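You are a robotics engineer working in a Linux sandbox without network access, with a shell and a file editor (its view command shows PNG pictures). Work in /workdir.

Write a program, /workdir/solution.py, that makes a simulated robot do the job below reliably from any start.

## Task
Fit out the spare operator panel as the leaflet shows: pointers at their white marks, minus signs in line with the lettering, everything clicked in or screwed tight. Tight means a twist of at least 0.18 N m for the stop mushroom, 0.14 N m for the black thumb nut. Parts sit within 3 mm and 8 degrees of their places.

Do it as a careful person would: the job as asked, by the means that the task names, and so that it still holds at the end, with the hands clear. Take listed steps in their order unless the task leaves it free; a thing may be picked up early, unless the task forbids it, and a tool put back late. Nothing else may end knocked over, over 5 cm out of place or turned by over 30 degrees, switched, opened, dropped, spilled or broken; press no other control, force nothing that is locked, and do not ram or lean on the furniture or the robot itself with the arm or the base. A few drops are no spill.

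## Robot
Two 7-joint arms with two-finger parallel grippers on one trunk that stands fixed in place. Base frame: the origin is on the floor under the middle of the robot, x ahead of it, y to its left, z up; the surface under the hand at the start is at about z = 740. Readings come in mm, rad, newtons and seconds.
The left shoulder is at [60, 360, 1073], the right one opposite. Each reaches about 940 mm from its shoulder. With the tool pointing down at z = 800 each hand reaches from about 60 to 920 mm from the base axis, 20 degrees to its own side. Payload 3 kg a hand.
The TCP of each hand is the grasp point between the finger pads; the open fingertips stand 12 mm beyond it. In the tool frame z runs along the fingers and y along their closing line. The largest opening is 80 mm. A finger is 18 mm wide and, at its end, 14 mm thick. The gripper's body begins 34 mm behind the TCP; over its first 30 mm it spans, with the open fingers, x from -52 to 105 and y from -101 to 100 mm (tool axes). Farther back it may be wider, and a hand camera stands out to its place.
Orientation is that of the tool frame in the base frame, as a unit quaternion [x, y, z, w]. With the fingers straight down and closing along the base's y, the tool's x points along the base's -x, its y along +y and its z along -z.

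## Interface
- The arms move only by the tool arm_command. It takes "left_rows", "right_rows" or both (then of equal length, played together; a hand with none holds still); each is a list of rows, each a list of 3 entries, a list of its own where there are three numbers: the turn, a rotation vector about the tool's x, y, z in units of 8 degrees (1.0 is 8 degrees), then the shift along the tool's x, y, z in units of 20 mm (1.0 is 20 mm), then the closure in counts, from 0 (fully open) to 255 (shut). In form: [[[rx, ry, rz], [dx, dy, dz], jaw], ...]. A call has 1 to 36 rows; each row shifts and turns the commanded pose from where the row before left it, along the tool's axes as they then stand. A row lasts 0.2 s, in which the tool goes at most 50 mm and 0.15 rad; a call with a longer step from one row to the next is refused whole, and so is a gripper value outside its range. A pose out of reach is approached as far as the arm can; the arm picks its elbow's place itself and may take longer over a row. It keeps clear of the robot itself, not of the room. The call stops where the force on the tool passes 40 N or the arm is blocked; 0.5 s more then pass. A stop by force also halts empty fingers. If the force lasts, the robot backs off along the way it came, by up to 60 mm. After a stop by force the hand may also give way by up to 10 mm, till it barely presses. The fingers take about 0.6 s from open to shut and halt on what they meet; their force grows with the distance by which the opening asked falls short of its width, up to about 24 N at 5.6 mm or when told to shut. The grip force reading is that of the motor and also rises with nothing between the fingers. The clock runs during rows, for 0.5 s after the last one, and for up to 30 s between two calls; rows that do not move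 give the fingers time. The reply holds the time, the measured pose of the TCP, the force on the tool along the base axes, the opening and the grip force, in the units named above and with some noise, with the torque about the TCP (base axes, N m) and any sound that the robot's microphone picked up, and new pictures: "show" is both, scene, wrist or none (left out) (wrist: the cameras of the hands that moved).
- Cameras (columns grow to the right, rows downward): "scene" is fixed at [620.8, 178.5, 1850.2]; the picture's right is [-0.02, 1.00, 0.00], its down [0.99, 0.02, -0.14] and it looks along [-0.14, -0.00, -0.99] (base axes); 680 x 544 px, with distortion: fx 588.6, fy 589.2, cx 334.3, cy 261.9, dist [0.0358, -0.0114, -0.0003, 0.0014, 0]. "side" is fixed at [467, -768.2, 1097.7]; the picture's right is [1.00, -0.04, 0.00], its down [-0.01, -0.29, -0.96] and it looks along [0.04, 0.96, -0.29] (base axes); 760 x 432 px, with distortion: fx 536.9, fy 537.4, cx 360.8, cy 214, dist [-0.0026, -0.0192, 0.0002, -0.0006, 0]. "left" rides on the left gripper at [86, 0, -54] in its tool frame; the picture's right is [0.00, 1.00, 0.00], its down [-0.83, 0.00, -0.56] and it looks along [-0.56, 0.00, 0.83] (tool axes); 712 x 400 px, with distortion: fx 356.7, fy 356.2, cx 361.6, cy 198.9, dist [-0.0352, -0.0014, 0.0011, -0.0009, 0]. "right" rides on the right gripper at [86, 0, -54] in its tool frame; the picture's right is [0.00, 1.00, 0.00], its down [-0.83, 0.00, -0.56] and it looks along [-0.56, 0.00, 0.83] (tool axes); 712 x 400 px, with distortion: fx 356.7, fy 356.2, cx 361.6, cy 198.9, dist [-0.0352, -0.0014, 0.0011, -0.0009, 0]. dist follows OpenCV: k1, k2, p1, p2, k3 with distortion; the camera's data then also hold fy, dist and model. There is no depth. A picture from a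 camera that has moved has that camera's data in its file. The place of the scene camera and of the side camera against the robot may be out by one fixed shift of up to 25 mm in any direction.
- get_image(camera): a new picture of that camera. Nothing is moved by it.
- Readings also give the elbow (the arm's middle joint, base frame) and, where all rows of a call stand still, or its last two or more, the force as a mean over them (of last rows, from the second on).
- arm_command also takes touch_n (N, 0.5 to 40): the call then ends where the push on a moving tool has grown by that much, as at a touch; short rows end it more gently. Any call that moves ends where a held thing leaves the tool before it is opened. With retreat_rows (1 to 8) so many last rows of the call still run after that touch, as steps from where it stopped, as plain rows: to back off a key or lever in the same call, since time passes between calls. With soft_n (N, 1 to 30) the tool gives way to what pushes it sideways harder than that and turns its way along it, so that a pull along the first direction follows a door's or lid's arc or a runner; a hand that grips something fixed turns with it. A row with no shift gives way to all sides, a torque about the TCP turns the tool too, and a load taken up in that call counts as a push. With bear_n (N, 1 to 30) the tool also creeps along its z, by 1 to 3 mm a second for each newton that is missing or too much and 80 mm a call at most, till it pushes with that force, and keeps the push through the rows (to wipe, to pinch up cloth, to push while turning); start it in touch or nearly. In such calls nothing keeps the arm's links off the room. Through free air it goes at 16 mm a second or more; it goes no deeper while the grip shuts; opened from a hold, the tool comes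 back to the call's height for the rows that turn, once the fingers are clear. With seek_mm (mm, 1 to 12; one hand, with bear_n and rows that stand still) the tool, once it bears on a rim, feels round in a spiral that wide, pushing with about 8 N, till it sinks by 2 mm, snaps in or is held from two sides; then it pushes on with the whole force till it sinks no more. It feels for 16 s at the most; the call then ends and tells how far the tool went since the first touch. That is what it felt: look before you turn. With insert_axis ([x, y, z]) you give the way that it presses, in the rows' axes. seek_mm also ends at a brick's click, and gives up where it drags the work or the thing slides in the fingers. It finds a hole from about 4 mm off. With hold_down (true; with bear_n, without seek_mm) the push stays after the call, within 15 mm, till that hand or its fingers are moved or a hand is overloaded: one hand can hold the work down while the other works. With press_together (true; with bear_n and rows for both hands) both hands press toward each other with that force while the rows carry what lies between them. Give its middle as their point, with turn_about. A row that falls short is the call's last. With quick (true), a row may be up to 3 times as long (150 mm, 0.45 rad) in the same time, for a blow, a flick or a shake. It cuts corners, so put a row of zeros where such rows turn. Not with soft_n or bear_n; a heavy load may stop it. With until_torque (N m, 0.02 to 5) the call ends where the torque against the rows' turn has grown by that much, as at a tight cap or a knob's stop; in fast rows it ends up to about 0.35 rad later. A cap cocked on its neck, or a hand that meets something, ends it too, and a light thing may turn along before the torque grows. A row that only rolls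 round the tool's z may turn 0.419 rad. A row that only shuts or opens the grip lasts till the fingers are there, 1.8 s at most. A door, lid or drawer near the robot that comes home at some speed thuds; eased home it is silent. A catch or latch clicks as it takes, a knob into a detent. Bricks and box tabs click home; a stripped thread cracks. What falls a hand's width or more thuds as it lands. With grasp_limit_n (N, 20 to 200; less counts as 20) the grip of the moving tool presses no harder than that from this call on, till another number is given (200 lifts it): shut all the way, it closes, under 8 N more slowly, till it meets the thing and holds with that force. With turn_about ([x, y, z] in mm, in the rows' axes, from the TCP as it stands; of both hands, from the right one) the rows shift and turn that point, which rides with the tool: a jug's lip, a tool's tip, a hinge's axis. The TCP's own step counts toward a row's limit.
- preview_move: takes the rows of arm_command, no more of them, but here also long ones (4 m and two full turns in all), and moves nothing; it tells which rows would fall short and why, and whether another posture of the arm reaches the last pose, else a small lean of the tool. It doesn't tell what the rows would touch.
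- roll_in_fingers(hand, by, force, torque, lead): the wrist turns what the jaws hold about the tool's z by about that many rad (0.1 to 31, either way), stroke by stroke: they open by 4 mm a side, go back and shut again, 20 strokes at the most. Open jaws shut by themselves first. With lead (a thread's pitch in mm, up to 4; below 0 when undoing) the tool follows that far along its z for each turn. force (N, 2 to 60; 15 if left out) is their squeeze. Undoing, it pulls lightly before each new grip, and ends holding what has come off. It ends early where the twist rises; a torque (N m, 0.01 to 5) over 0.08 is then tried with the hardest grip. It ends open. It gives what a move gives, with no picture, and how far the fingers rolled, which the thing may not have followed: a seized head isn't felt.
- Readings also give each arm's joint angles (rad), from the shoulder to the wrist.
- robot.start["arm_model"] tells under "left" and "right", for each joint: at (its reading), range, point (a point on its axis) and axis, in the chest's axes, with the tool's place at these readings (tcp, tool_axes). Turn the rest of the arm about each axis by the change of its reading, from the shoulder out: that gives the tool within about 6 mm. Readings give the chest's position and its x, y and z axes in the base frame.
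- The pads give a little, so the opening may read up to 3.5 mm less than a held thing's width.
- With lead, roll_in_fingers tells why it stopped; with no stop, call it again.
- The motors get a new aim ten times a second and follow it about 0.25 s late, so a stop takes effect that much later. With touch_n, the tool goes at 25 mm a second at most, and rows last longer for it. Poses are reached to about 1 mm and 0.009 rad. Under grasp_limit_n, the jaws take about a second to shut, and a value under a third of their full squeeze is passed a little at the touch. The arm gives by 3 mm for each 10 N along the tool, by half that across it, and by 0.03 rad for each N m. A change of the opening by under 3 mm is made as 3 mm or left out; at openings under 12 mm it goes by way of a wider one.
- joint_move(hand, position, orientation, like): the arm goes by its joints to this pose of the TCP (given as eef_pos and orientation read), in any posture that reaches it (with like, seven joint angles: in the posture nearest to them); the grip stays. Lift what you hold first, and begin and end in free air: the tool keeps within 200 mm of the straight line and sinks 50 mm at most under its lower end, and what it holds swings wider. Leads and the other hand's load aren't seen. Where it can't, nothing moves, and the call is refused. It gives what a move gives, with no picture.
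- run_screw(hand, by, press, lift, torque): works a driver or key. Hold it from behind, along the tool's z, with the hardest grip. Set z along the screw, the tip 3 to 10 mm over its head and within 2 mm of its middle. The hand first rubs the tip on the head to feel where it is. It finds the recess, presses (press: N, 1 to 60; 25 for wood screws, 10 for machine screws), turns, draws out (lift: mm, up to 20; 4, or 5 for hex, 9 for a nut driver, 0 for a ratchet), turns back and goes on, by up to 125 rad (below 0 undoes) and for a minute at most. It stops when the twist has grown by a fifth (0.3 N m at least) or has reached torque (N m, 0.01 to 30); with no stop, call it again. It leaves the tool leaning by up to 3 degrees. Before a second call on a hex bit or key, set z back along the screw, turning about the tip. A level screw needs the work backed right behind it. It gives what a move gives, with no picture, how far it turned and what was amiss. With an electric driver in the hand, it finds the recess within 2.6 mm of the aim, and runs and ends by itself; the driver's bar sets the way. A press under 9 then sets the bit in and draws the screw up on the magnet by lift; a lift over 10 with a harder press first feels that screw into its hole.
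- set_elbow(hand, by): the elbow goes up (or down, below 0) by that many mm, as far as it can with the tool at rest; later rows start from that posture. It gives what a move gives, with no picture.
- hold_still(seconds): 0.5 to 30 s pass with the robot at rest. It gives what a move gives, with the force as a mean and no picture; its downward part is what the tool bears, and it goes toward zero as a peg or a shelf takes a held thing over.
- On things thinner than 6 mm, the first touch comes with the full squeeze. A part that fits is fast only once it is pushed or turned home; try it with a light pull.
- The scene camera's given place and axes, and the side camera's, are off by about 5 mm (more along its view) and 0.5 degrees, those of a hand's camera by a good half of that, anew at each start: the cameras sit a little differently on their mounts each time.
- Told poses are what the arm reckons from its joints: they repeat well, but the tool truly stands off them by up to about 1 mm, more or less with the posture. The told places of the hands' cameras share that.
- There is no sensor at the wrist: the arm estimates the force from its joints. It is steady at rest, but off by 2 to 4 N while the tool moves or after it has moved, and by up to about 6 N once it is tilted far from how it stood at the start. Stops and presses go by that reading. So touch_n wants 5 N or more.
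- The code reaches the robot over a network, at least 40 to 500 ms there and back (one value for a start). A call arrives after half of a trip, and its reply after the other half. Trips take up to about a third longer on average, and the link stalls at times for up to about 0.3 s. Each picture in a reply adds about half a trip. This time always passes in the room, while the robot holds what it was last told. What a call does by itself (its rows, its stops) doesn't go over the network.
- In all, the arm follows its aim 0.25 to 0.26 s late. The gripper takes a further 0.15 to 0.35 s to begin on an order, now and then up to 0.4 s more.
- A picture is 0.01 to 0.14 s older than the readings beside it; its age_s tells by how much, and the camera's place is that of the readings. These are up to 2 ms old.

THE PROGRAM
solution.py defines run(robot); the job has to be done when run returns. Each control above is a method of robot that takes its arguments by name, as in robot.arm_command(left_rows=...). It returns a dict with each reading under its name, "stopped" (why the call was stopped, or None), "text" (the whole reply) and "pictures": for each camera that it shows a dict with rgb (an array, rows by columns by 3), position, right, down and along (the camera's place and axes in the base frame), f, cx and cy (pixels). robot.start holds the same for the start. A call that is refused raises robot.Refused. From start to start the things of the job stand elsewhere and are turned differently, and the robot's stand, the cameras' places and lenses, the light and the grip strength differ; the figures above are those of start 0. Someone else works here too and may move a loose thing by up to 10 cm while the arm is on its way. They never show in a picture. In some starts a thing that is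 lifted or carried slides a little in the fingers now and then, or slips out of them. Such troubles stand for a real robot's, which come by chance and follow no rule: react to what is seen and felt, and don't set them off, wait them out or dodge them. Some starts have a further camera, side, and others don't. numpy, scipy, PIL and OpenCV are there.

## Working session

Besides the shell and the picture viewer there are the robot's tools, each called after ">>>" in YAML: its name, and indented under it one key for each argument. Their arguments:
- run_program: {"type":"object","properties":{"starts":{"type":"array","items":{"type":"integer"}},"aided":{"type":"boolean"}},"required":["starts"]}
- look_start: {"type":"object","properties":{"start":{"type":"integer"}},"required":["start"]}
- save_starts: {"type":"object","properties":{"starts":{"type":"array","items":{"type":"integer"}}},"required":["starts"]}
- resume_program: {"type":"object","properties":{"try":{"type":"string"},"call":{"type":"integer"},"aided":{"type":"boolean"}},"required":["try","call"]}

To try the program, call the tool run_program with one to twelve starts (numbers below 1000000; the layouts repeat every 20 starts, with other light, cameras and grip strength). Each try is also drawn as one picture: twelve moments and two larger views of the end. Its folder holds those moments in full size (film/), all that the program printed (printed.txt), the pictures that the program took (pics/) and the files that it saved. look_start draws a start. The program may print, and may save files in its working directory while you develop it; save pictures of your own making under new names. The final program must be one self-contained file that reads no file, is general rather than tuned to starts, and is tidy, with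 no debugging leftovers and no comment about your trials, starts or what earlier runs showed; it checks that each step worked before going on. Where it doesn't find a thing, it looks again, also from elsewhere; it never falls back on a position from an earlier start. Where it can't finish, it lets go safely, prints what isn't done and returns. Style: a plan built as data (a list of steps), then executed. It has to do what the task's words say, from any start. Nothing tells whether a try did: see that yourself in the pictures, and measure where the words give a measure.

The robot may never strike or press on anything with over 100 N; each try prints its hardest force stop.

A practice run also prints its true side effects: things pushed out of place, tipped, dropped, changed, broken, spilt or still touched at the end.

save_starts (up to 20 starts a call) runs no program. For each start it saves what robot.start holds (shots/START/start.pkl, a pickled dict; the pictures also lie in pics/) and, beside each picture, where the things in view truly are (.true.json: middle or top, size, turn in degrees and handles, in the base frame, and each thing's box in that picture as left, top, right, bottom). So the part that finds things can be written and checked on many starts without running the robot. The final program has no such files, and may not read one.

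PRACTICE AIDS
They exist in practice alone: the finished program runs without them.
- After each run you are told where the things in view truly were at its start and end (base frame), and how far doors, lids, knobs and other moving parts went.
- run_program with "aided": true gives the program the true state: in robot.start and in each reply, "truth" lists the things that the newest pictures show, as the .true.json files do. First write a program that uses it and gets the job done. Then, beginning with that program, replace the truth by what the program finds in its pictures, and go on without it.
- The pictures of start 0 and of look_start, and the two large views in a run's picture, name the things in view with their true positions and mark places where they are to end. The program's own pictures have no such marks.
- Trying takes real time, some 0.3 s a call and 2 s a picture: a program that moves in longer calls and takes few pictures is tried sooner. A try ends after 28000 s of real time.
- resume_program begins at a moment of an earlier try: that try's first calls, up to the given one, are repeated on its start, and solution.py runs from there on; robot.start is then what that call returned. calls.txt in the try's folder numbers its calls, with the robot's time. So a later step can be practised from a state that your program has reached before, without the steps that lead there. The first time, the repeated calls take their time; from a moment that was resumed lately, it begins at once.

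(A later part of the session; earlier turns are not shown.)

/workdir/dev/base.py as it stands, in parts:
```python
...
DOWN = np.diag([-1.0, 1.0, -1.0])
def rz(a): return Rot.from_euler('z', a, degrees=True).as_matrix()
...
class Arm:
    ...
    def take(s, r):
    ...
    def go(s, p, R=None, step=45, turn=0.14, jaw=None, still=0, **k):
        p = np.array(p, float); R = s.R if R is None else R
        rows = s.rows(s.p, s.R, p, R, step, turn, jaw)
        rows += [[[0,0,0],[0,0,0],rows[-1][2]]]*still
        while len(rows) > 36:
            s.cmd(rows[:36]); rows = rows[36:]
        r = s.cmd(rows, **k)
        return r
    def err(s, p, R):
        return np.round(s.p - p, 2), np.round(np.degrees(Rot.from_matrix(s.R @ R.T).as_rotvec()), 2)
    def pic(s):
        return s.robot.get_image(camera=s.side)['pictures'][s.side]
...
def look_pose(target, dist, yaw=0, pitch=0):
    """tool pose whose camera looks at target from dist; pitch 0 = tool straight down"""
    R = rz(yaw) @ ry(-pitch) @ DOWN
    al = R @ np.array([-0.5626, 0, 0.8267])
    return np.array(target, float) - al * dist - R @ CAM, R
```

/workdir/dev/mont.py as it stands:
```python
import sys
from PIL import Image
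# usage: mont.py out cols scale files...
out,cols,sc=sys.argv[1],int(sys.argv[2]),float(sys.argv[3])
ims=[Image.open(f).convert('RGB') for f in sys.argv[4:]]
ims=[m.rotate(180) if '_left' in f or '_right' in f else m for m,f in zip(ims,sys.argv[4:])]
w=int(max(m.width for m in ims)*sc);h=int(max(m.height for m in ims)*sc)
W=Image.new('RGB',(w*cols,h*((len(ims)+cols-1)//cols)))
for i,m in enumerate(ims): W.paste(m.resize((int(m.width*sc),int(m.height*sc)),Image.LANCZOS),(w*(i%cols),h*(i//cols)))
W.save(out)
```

View /tmp/m.png

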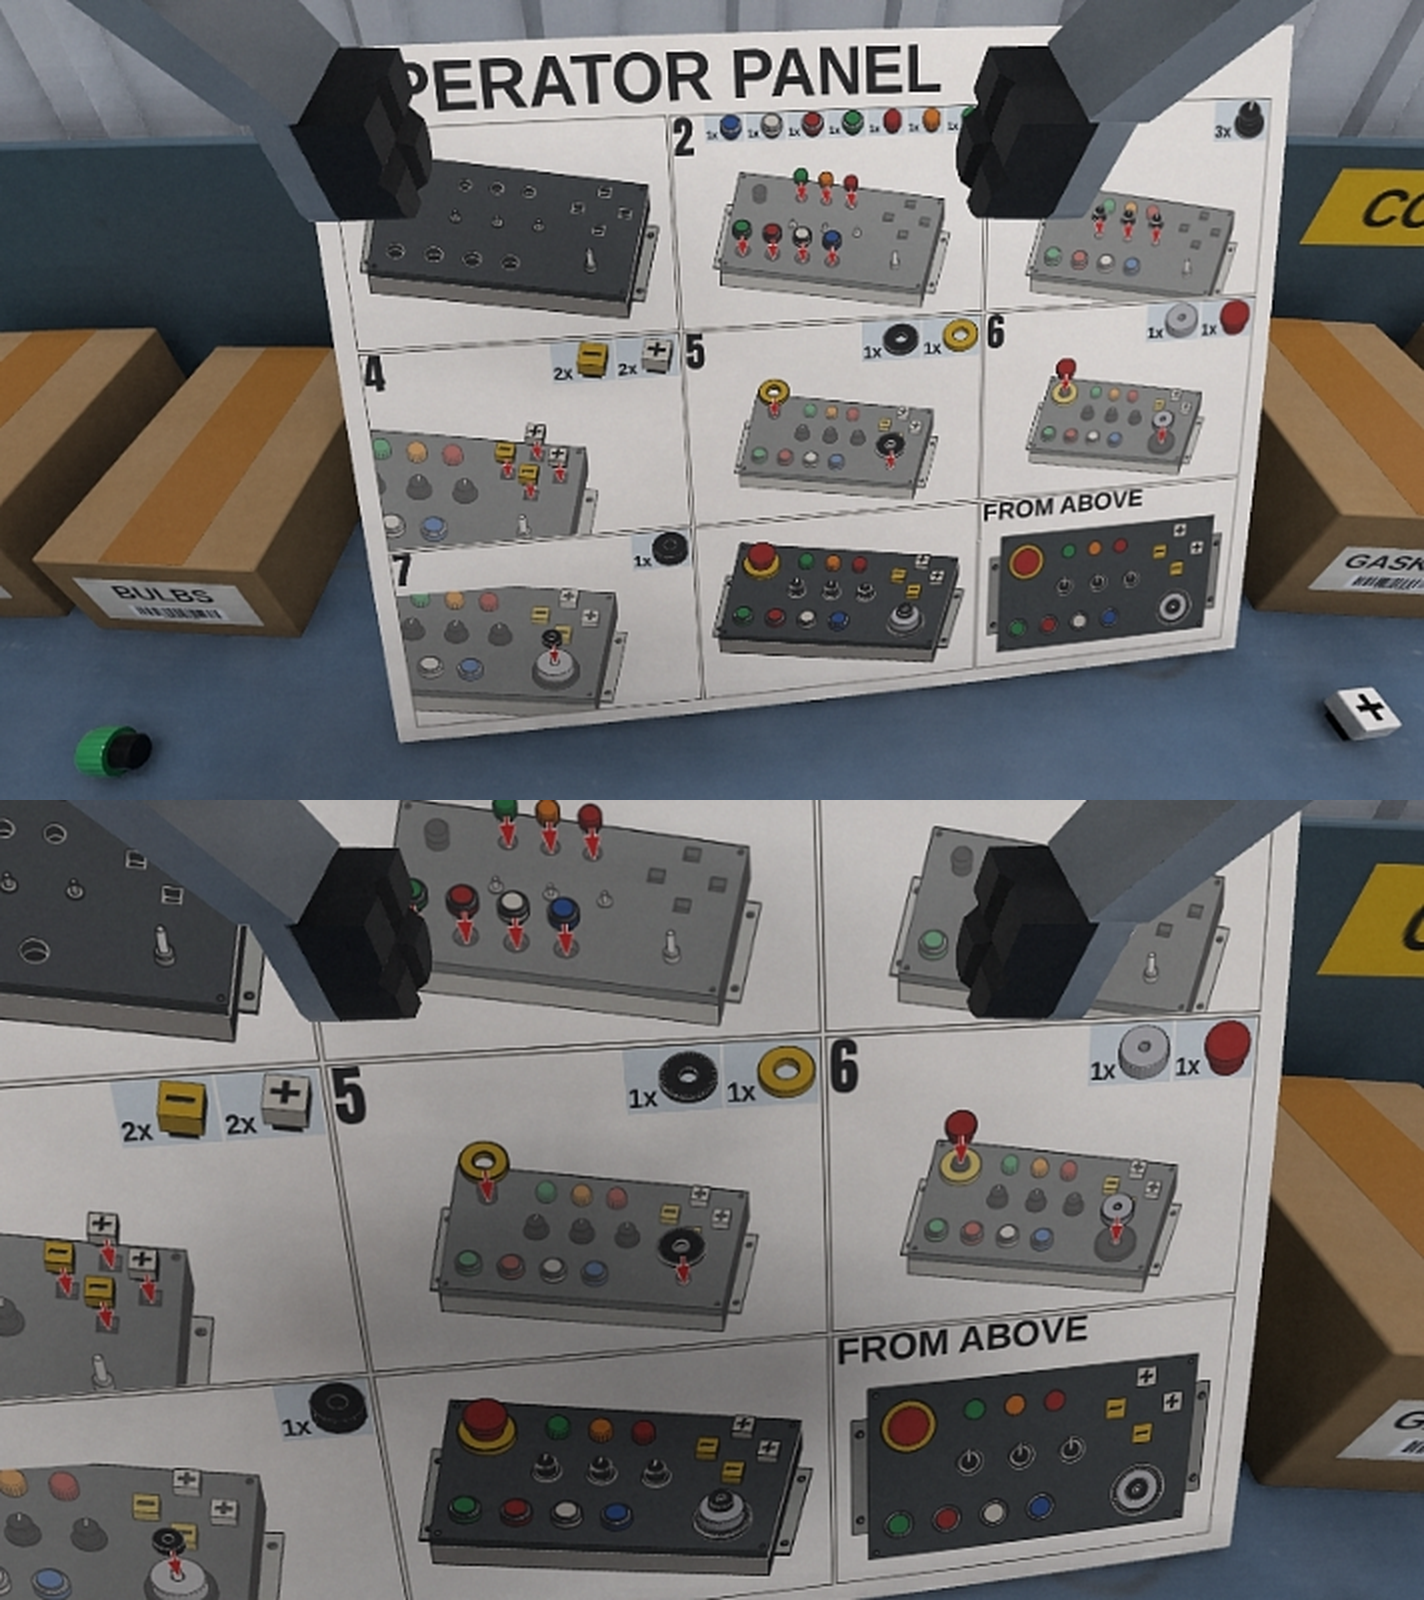

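```bash
cd /workdir; python3 dev/mont.py /tmp/m.png 1 2 runs/002_start0/pics/007_left.png runs/002_start0/pics/009_left.png
```

```text
(no output)
```

View /tmp/m.png

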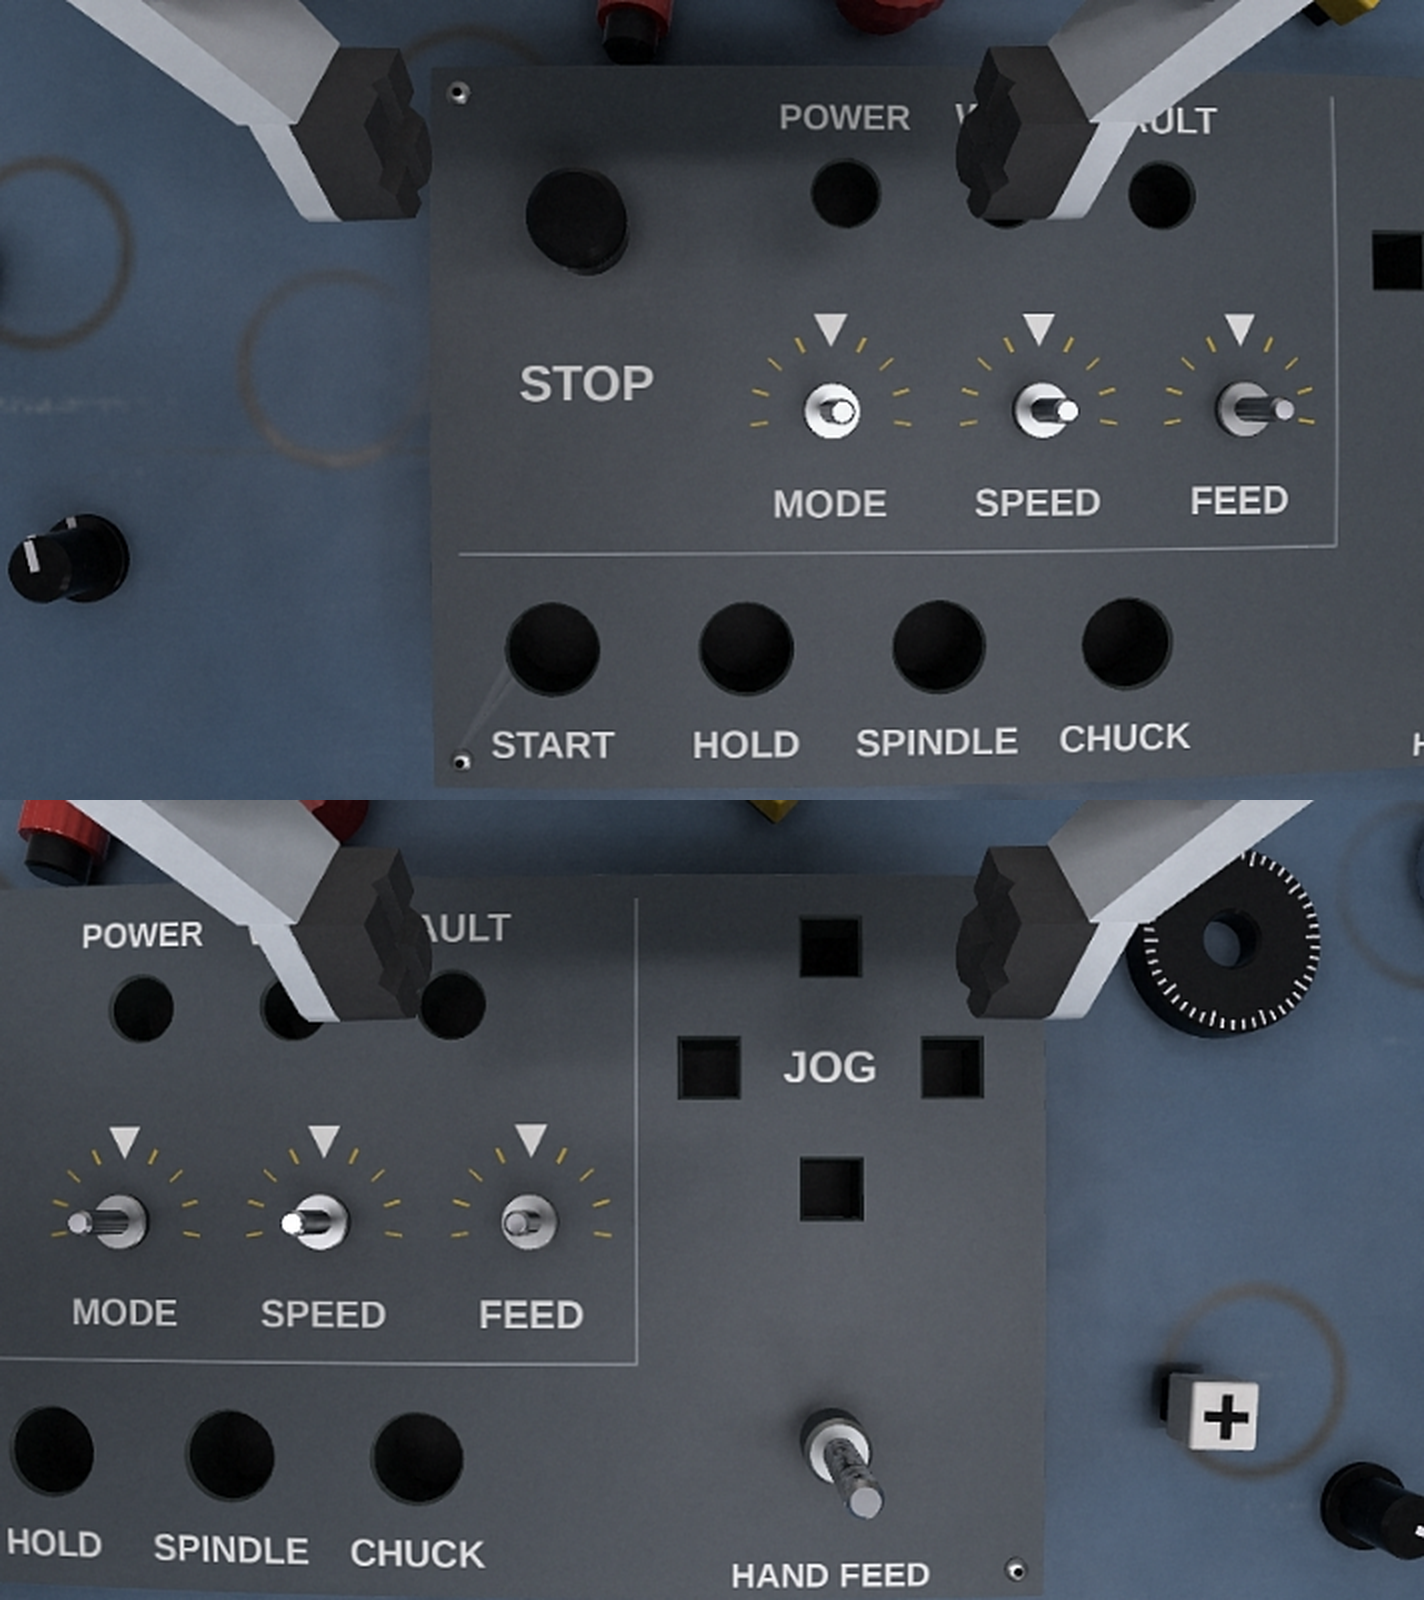

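View /workdir/runs/002_start0/film.png

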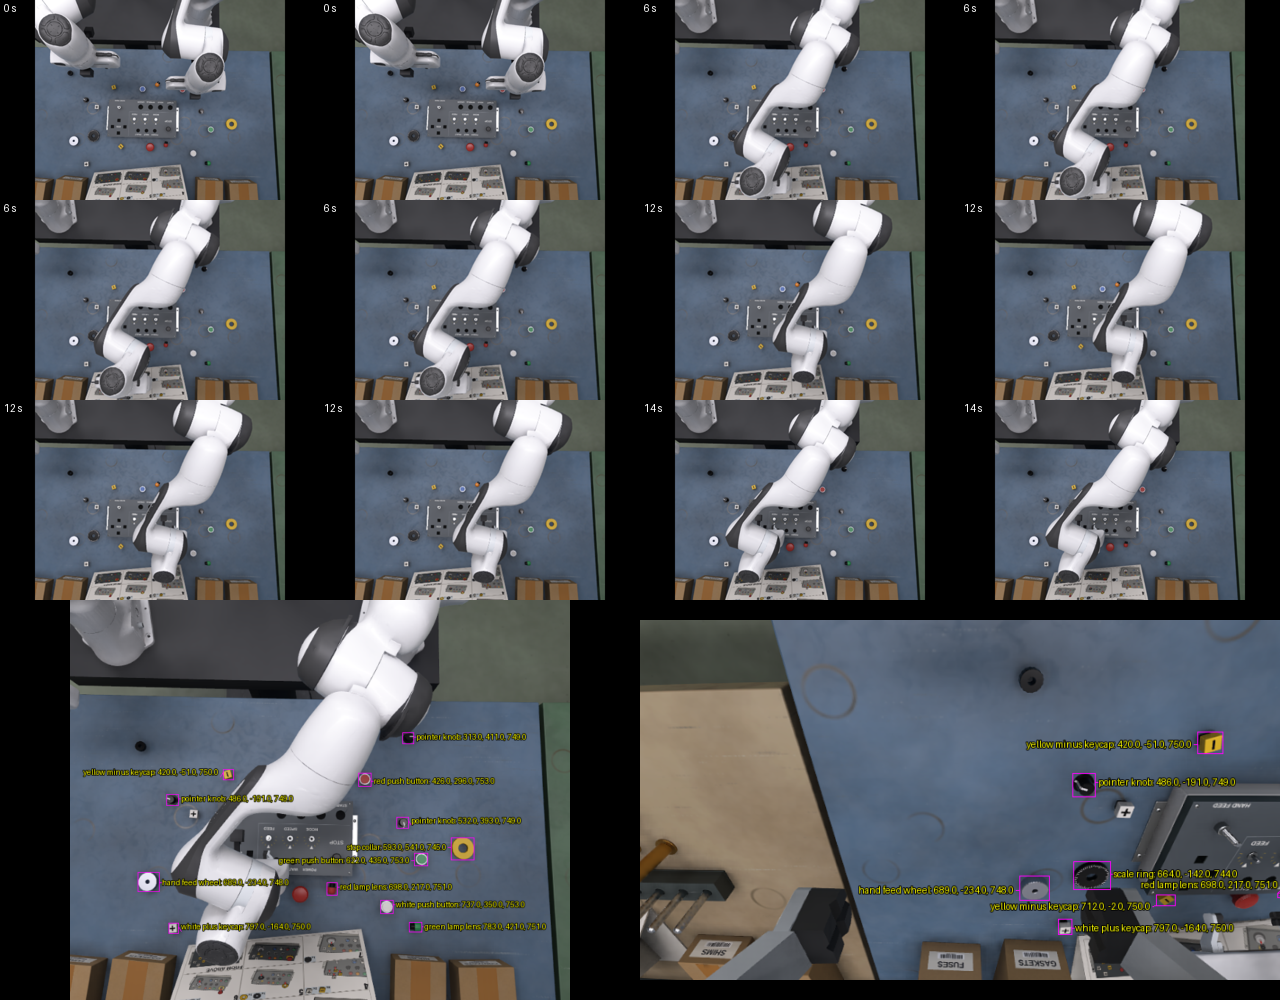

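```bash
cd /workdir; cat > dev/geo.py <<'EOF'
import numpy as np, cv2, json, pickle
from PIL import Image
def load(path):
    path=path.replace('.png','')
    d=json.load(open(path+'.json')); d['rgb']=np.array(Image.open(path+'.png').convert('RGB'))
    for k in ('position','right','down','along','dist'): d[k]=np.array(d[k],float)
    return d
def axes(c):
    M=np.array([c['right'],c['down'],c['along']],float); u,_,v=np.linalg.svd(M); return u@v
def proj(c,P):
    P=np.asarray(P,float); q=(P-c['position'])@axes(c).T
    x,y=q[...,0]/q[...,2],q[...,1]/q[...,2]
    k1,k2,p1,p2,k3=c['dist']; r2=x*x+y*y; g=1+k1*r2+k2*r2*r2+k3*r2**3
    return np.stack([c['f']*(x*g+2*p1*x*y+p2*(r2+2*x*x))+c['cx'], c['fy']*(y*g+p1*(r2+2*y*y)+2*p2*x*y)+c['cy']],-1)
def ray(c,uv):
    K=np.array([[c['f'],0,c['cx']],[0,c['fy'],c['cy']],[0,0,1]])
    uv=np.asarray(uv,float)
    n=cv2.undistortPoints(uv.reshape(-1,1,2),K,np.asarray(c['dist'],float)).reshape(uv.shape)
    return np.concatenate([n,np.ones(n.shape[:-1]+(1,))],-1)@axes(c)
def onz(c,uv,z):
    d=ray(c,uv); return c['position']+d*((z-c['position'][2])/d[...,2])[...,None]
def ortho(c,z,x0,x1,y0,y1,s=1.0):
    """picture up = +x, picture left = +y"""
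    X,Y=np.meshgrid(np.arange(x1,x0,-s),np.arange(y1,y0,-s),indexing='ij')
    uv=proj(c,np.stack([X,Y,np.full_like(X,z)],-1)).astype(np.float32)
    return cv2.remap(c['rgb'],uv[...,0],uv[...,1],cv2.INTER_CUBIC)
EOF
python3 -c "
import sys; sys.path.insert(0,'dev')
from geo import *
import collections
P=collections.defaultdict(list)
for s in range(20):
    for t in json.load(open('shots/%d/pics/000_scene.true.json'%s))['things']: P[t['name']].append(t['centre'])
for k,v in P.items():
    v=np.array(v); print(k,v.min(0),v.max(0), 'L',np.hypot(v[:,0]-60,v[:,1]-360).max().round(),'R',np.hypot(v[:,0]-60,v[:,1]+360).max().round(), 'best',np.minimum(np.hypot(v[:,0]-60,v[:,1]-360),np.hypot(v[:,0]-60,v[:,1]+360)).max().round())
ims=[ortho(load('shots/%d/pics/000_scene.png'%s),750,150,1100,-650,750,3.3) for s in range(20)]
for i,m in enumerate(ims): cv2.putText(m,str(i),(5,20),0,0.7,(255,255,0),2)
W=np.vstack([np.hstack(ims[i:i+4]) for i in range(0,20,4)])
Image.fromarray(W).save('/tmp/m.png')
"
```

```text
stop collar [381. -85. 745.] [804. 541. 745.] L 804.0 R 1063.0 best 782.0
scale ring [ 352. -456.  744.] [863.  -5. 744.] L 1098.0 R 813.0 best 813.0
hand feed wheel [ 415. -456.  748.] [894.   4. 748.] L 1009.0 R 876.0 best 876.0
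green lamp lens [374. -12. 751.] [854. 490. 751.] L 803.0 R 1157.0 best 803.0
orange lamp lens [365. -14. 751.] [850. 405. 751.] L 813.0 R 1067.0 best 802.0
red lamp lens [284.   3. 751.] [906. 395. 751.] L 870.0 R 1016.0 best 870.0
green push button [333. -24. 753.] [711. 498. 753.] L 669.0 R 1001.0 best 669.0
red push button [403. -69. 753.] [929. 462. 753.] L 869.0 R 1139.0 best 869.0
white push button [413.  75. 753.] [780. 399. 753.] L 766.0 R 1003.0 best 766.0
blue push button [373. -32. 753.] [780. 430. 753.] L 740.0 R 978.0 best 740.0
pointer knob [ 313. -413.  749.] [853. 432. 749.] L 1014.0 R 1085.0 best 793.0
white plus keycap [ 310. -432.  750.] [797.   2. 750.] L 988.0 R 775.0 best 775.0
yellow minus keycap [ 363. -494.  750.] [787.  98. 750.] L 1023.0 R 806.0 best 806.0
```

View /tmp/m.png

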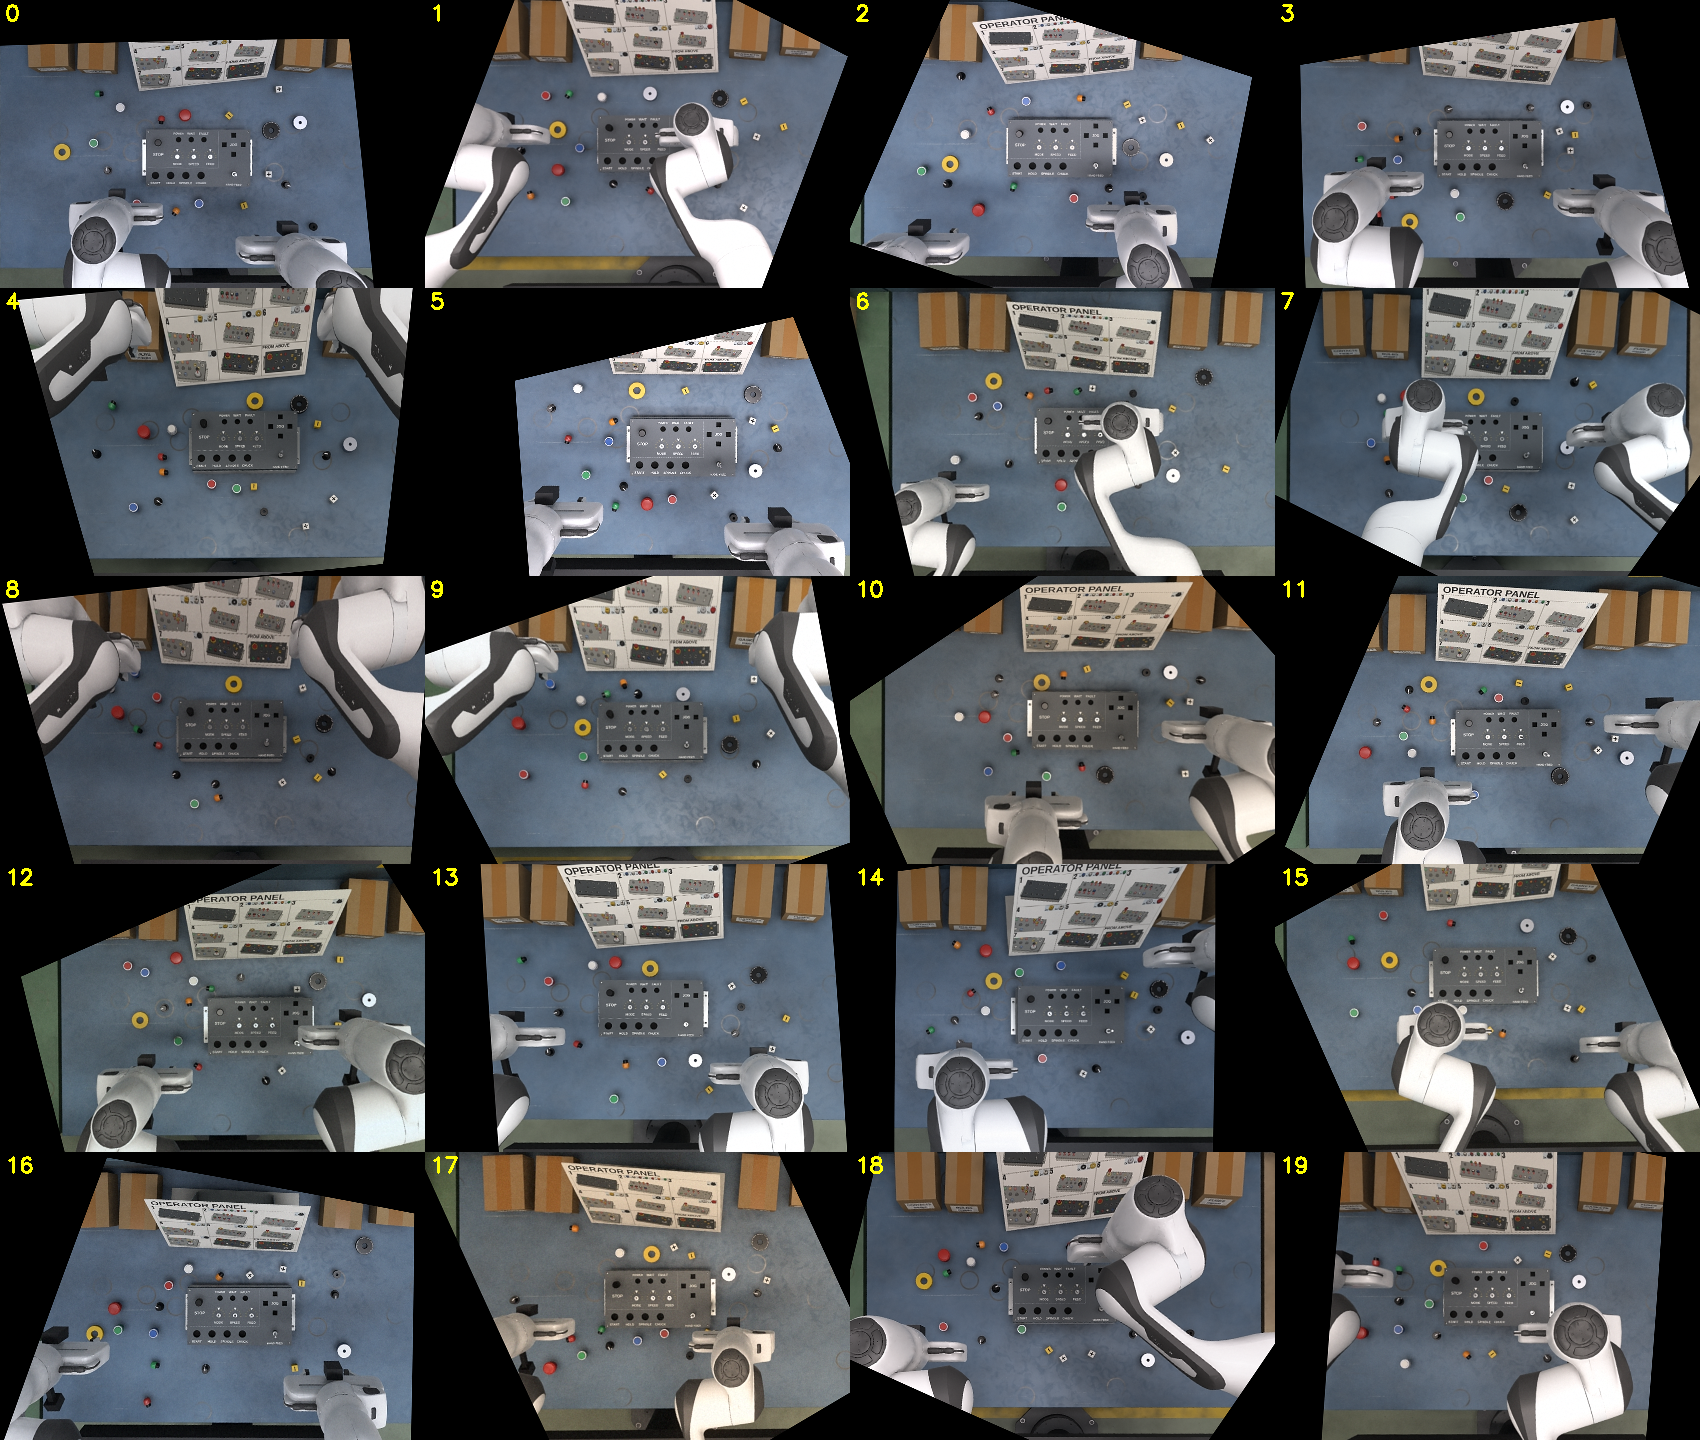

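```bash
cd /workdir; cat > solution.py <<'EOF'
import sys; sys.path.insert(0,'/workdir/dev')
from base import *
def run(robot):
    L, R = Arm(robot,'left'), Arm(robot,'right')
    R.go([400,-350,1050], DOWN)
    def see(A,tgt,d,yaw,pitch):
        p,Q = look_pose(tgt,d,yaw,pitch)
        A.go([A.p[0],A.p[1],max(A.p[2],870)])
        A.go([p[0],p[1],max(p[2],870)],Q)
        r=A.go(p,Q,still=3,show='wrist')
        print(p.round(), A.err(p,Q), r['stopped'], r['time'])
    see(L,[426,296,750],140,0,15)
    see(L,[399,171,750],140,-20,15)
    see(L,[532,393,750],140,0,15)
    see(L,[593,541,750],140,0,15)
    see(L,[715,140,760],170,0,10)
    L.go([450,350,1050],DOWN)
    see(R,[350,-275,750],140,0,15)
    see(R,[420,-51,750],140,0,15)
    see(R,[689,-234,750],140,0,15)
    see(R,[664,-142,750],140,0,15)
    see(R,[520,-25,800],150,0,20)
    # look at the left hand from the right one
    R.go([450,-300,1000],DOWN)
    L.go([500,120,1000],DOWN)
    p,Q=look_pose([500,120,1030],330,90,45)
    r=R.go(p,Q,still=3,show='wrist'); print(p.round(), R.err(p,Q), r['stopped'])
    L.go([500,120,1000],rz(90)@DOWN)
    R.pic()
    L.go([500,120,1000],rz(90)@DOWN,jaw=255,still=5,show='wrist')
    R.pic()
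EOF
```

```text
(no output)
```

>>> run_program:
  starts: [0]

```text
start 0: the program ran to its end; ended at 72 s after 39 calls; force stops 0; side effects: none; picture: runs/003_start0/film.png
truly, at the start (base frame, mm): stop collar middle [593.0, 541.0, 745.0], turned 73.0 degrees; scale ring middle [664.0, -142.0, 744.0], turned 110.0 degrees; hand feed wheel middle [689.0, -234.0, 748.0], turned -121.0 degrees; green lamp lens middle [783.0, 421.0, 751.0], turned 11.0 degrees; orange lamp lens middle [399.0, 171.0, 751.0], turned -114.0 degrees; red lamp lens middle [698.0, 217.0, 751.0], turned -86.0 degrees; green push button middle [622.0, 435.0, 753.0], turned -144.0 degrees; red push button middle [426.0, 296.0, 753.0], turned -118.0 degrees; white push button middle [737.0, 350.0, 753.0], turned 147.0 degrees; blue push button middle [427.0, 96.0, 753.0], turned 86.0 degrees; pointer knob middle [313.0, 411.0, 749.0], turned 0.0 degrees; pointer knob middle [532.0, 393.0, 749.0], turned -77.0 degrees; pointer knob middle [486.0, -191.0, 749.0], turned 162.0 degrees; white plus keycap middle [797.0, -164.0, 750.0], turned -85.0 degrees; yellow minus keycap middle [420.0, -51.0, 750.0], turned -161.0 degrees; yellow minus keycap middle [712.0, -2.0, 750.0], turned 47.0 degrees
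truly, at the end (base frame, mm): stop collar middle [593.0, 541.0, 745.0], turned 73.0 degrees; scale ring middle [664.0, -142.0, 744.0], turned 110.0 degrees; hand feed wheel middle [689.0, -234.0, 748.0], turned -121.0 degrees; green lamp lens middle [783.0, 421.0, 751.0], turned 11.0 degrees; orange lamp lens middle [399.0, 171.0, 751.0], turned -114.0 degrees; red lamp lens middle [698.0, 217.0, 751.0], turned -86.0 degrees; green push button middle [622.0, 435.0, 753.0], turned -144.0 degrees; red push button middle [426.0, 296.0, 753.0], turned -118.0 degrees; white push button middle [737.0, 350.0, 753.0], turned 147.0 degrees; blue push button middle [427.0, 96.0, 753.0], turned 86.0 degrees; pointer knob middle [313.0, 411.0, 749.0], turned 0.0 degrees; pointer knob middle [532.0, 393.0, 749.0], turned -77.0 degrees; pointer knob middle [486.0, -191.0, 749.0], turned 162.0 degrees; white plus keycap middle [797.0, -164.0, 750.0], turned -85.0 degrees; yellow minus keycap middle [420.0, -51.0, 750.0], turned -161.0 degrees; yellow minus keycap middle [712.0, -2.0, 750.0], turned 47.0 degrees
[417. 296. 812.] (array([-0.41, -0.5 ,  0.49]), array([ 0.01, -0.06, -0.11])) None 8.7
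[391. 174. 812.] (array([ 0.55,  0.63, -0.21]), array([-0.17, -0.01,  0.12])) None 13.4
[523. 393. 812.] (array([0.79, 1.2 , 0.39]), array([0.21, 0.07, 0.14])) None 20.1
[584. 541. 812.] (array([0.29, 0.  , 0.39]), array([ 0.21, -0.06,  0.14])) None 24.9
[690. 140. 844.] (array([ 0.32, -0.2 ,  0.65]), array([ 0.26, -0.21, -0.32])) None 30.6
[ 341. -275.  812.] (array([0.19, 0.2 , 0.09]), array([ 0.13,  0.07, -0.1 ])) None 40.3
[411. -51. 812.] (array([ 0.09,  0.  , -0.31]), array([ 0.04, -0.06, -0.34])) None 47.1
[ 680. -234.  812.] (array([-75.61,  49.7 ,  34.29]), array([ 0.34, -0.98,  0.04])) None 51.5
[ 655. -142.  812.] (array([-44.01, -35.8 ,  37.69]), array([ 0.8 , -2.02,  0.1 ])) None 54.6
[498. -25. 866.] (array([-0.77,  0.6 , -0.53]), array([-0.15,  0.3 ,  0.21])) None 59.3
[ 500. -105. 1114.] (array([ -4.7 ,   9.99, -73.55]), array([ -6.78,   6.74, -28.71])) None
```

```bash
cd /workdir; cat runs/003_start0/calls.txt | sed -n 22,40p | tr '\n' ';'; ls runs/003_start0/pics/*.png | tail -n +5 | tr '\n' ' '; python3 - <<'EOF'
import glob
from PIL import Image
fs=sorted(glob.glob('/workdir/runs/003_start0/pics/*.png'))[4:14]
W=Image.new('RGB',(5*400,2*400))
for i,f in enumerate(fs):
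    m=Image.open(f).convert('RGB')
    m=m.crop((261,99,461,299)).rotate(180).resize((400,400),Image.LANCZOS)
    W.paste(m,(400*(i%5),400*(i//5)))
W.save('/tmp/m.png')
EOF
```

```text
22 45.3 s arm_command;23 47.1 s arm_command;24 48.5 s arm_command;25 50.2 s arm_command;26 51.5 s arm_command;27 52.7 s arm_command;28 53.6 s arm_command;29 54.6 s arm_command;30 55.8 s arm_command;31 57.6 s arm_command;32 59.3 s arm_command;33 60.6 s arm_command;34 62.6 s arm_command;35 65.2 s arm_command;36 68.6 s arm_command;37 68.9 s get_image;38 71.1 s arm_command;39 71.5 s get_image;runs/003_start0/pics/004_left.png runs/003_start0/pics/008_left.png runs/003_start0/pics/012_left.png runs/003_start0/pics/016_left.png runs/003_start0/pics/020_left.png runs/003_start0/pics/025_right.png runs/003_start0/pics/030_right.png runs/003_start0/pics/033_right.png runs/003_start0/pics/037_right.png runs/003_start0/pics/041_right.png runs/003_start0/pics/044_right.png runs/003_start0/pics/047_right.png runs/003_start0/pics/048_left.png runs/003_start0/pics/050_right.png 
```

View /tmp/m.png

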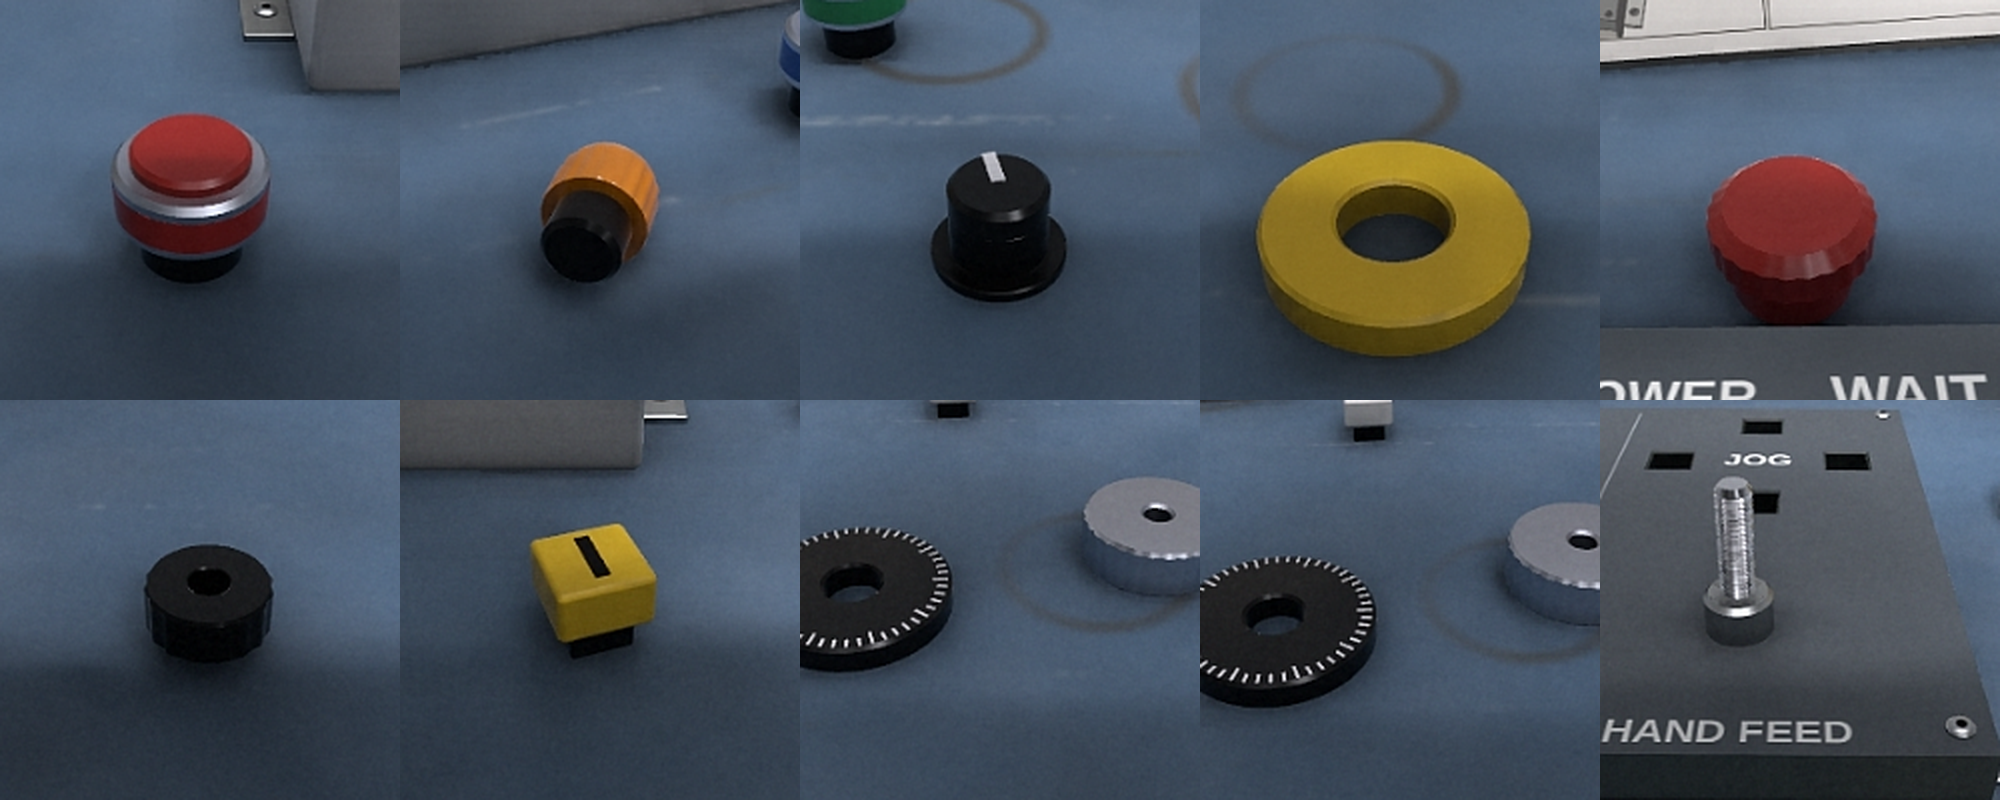

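```bash
cd /workdir; cat > solution.py <<'EOF'
import sys; sys.path.insert(0,'/workdir/dev')
from base import *
def run(robot):
    L, R = Arm(robot,'left'), Arm(robot,'right')
    print(R.p,R.q)
    p,Q = look_pose([689,-234,750],140,0,15)
    rows=R.rows(R.p,R.R,np.array([p[0],p[1],870]),Q)
    print(robot.preview_move(right_rows=rows))
    r=R.go([p[0],p[1],870],Q)
    print([l for l in r['text'].split('\n') if not l.startswith(('left','chest'))])
    r=R.go(p,Q,still=3)
    print([l for l in r['text'].split('\n') if not l.startswith(('left','chest'))])
    r=robot.joint_move(hand='right',position=p.tolist(),orientation=Rot.from_matrix(Q).as_quat().tolist())
    print([l for l in r['text'].split('\n') if not l.startswith(('left','chest'))])
EOF
python3 dev/mont.py /tmp/m.png 2 1 runs/003_start0/pics/{044_right,047_right,048_left,050_right}.png
```

```text
(no output)
```

>>> resume_program:
  try: "003_start0"
  call: 24

```text
start 0: the program ran to its end; ended at 56 s after 4 calls; force stops 0; side effects: none; picture: runs/004_start0/film.png
truly, at the start (base frame, mm): stop collar middle [593.0, 541.0, 745.0], turned 73.0 degrees; scale ring middle [664.0, -142.0, 744.0], turned 110.0 degrees; hand feed wheel middle [689.0, -234.0, 748.0], turned -121.0 degrees; green lamp lens middle [783.0, 421.0, 751.0], turned 11.0 degrees; orange lamp lens middle [399.0, 171.0, 751.0], turned -114.0 degrees; red lamp lens middle [698.0, 217.0, 751.0], turned -86.0 degrees; green push button middle [622.0, 435.0, 753.0], turned -144.0 degrees; red push button middle [426.0, 296.0, 753.0], turned -118.0 degrees; white push button middle [737.0, 350.0, 753.0], turned 147.0 degrees; blue push button middle [427.0, 96.0, 753.0], turned 86.0 degrees; pointer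 knob middle [313.0, 411.0, 749.0], turned 0.0 degrees; pointer knob middle [532.0, 393.0, 749.0], turned -77.0 degrees; pointer knob middle [486.0, -191.0, 749.0], turned 162.0 degrees; white plus keycap middle [797.0, -164.0, 750.0], turned -85.0 degrees; yellow minus keycap middle [420.0, -51.0, 750.0], turned -161.0 degrees; yellow minus keycap middle [712.0, -2.0, 750.0], turned 47.0 degrees
truly, at the end (base frame, mm): stop collar middle [593.0, 541.0, 745.0], turned 73.0 degrees; scale ring middle [664.0, -142.0, 744.0], turned 110.0 degrees; hand feed wheel middle [689.0, -234.0, 748.0], turned -121.0 degrees; green lamp lens middle [783.0, 421.0, 751.0], turned 11.0 degrees; orange lamp lens middle [399.0, 171.0, 751.0], turned -114.0 degrees; red lamp lens middle [698.0, 217.0, 751.0], turned -86.0 degrees; green push button middle [622.0, 435.0, 753.0], turned -144.0 degrees; red push button middle [426.0, 296.0, 753.0], turned -118.0 degrees; white push button middle [737.0, 350.0, 753.0], turned 147.0 degrees; blue push button middle [427.0, 96.0, 753.0], turned 86.0 degrees; pointer knob middle [313.0, 411.0, 749.0], turned 0.0 degrees; pointer knob middle [532.0, 393.0, 749.0], turned -77.0 degrees; pointer knob middle [486.0, -191.0, 749.0], turned 162.0 degrees; white plus keycap middle [797.0, -164.0, 750.0], turned -85.0 degrees; yellow minus keycap middle [420.0, -51.0, 750.0], turned -161.0 degrees; yellow minus keycap middle [712.0, -2.0, 750.0], turned 47.0 degrees
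[410.6 -51.8 869.7] [ 0.654  0.433  0.274  2.07   2.525 -0.572 -1.73 ]
{'stopped': None, 'text': 'right hand would fall short: row 5, 6, 7, 8 (row 5: joint 5, 6 at its end (1 is at the shoulder); short by 21.0 mm and 0.017 rad; another posture of the arm reaches the last pose)', 'right hand would fall short': 'row 5, 6, 7, 8 (row 5: joint 5, 6 at its end (1 is at the shoulder); short by 21.0 mm and 0.017 rad; another posture of the arm reaches the last pose)', 'pictures': {}}
['time: 50.6', 'right_eef_pos: [561.6, -153.8, 868.0]', 'right_orientation: [0.002, 0.991, 0.002, 0.135]', 'right_contact_force: [1.0, 0.4, -1.2]', 'right_torque: [-0.12, 0.0, -0.03]', 'right_width: 79.9', 'right_finger_force: 0.2', 'right_joint angles: [0.412, 0.576, 0.073, 1.765, 2.852, -0.578, -2.442]', 'right_elbow: [279.2, -257.9, 1292.9]', 'right hand out of reach, approached as far as the arm can: row 5 (row 5: joint 5, 6 at its end (1 is at the shoulder); short by 21.0 mm and 0.017 rad)', "right joints allow a turn about the tool's z of: [4.363, -1.222]"]
['time: 51.9', 'right_eef_pos: [604.8, -185.1, 845.0]', 'right_orientation: [-0.002, 0.99, 0.007, 0.14]', 'right_contact_force: [0.1, 0.2, 1.3]', 'right_torque: [-0.16, 0.0, -0.06]', 'right_width: 79.9', 'right_finger_force: 0.2', 'right_joint angles: [0.279, 0.682, 0.127, 1.646, 2.829, -0.571, -2.536]', 'right_elbow: [310.1, -276.9, 1267.1]', 'right hand out of reach, approached as far as the arm can: row 2 (row 2: joint 5, 6 at its end (1 is at the shoulder); short by 20.0 mm and 0.017 rad)', "right joints allow a turn about the tool's z of: [4.538, -1.222]"]
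['time: 56.0', 'right_eef_pos: [680.1, -233.6, 811.9]', 'right_orientation: [-0.001, 0.991, 0.0, 0.131]', 'right_contact_force: [1.2, 1.4, 0.1]', 'right_torque: [-0.19, 0.14, -0.02]', 'right_width: 79.9', 'right_finger_force: 0.1', 'right_joint angles: [0.82, 0.707, -0.567, 2.014, 0.805, 0.354, -0.33]', 'right_elbow: [268.9, -201.1, 1268.1]']
```

View /tmp/m.png

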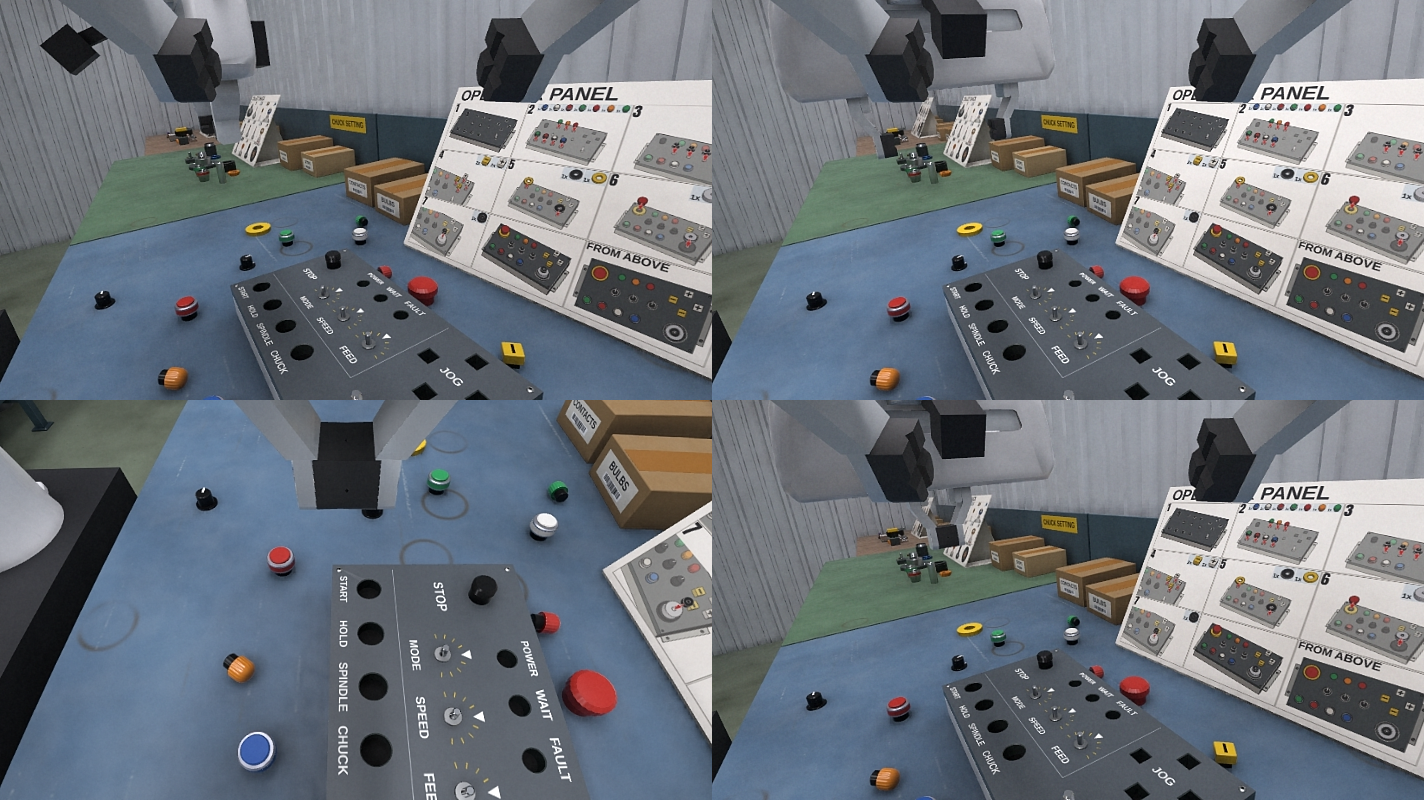

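```bash
cd /workdir; cat > solution.py <<'EOF'
import sys; sys.path.insert(0,'/workdir/dev')
from base import *
def jm(A,p,Q,like=None):
    k={} if like is None else {'like':list(like)}
    return A.take(A.robot.joint_move(hand=A.side,position=list(map(float,p)),orientation=Rot.from_matrix(Q).as_quat().tolist(),**k))
def run(robot):
    L, R = Arm(robot,'left'), Arm(robot,'right')
    R.go([450,-250,1050], DOWN)
    L.go([500,200,1000],DOWN,still=3)
    p,Q=look_pose([480,200,1060],300,90,50)
    r=jm(R,p,Q); print(p.round(), R.err(p,Q), r['stopped'])
    R.pic(); print(L.p,L.R.round(3).tolist())
    L.go([500,200,1000],rz(90)@DOWN,still=3)
    R.pic(); print(L.p,L.R.round(3).tolist())
    L.go([500,200,1000],rz(90)@DOWN,jaw=185,still=5,show='wrist')
    R.pic(); print(L.p,L.R.round(3).tolist(),L.w)
    L.go([500,200,1000],rz(45)@DOWN,jaw=0,still=5)
    p,Q=look_pose([500,200,1000],150,90,50)
    r=R.go(p,Q,still=3); print(p.round(), R.err(p,Q), r['stopped'])
    R.pic()
EOF
```

```text
(no output)
```

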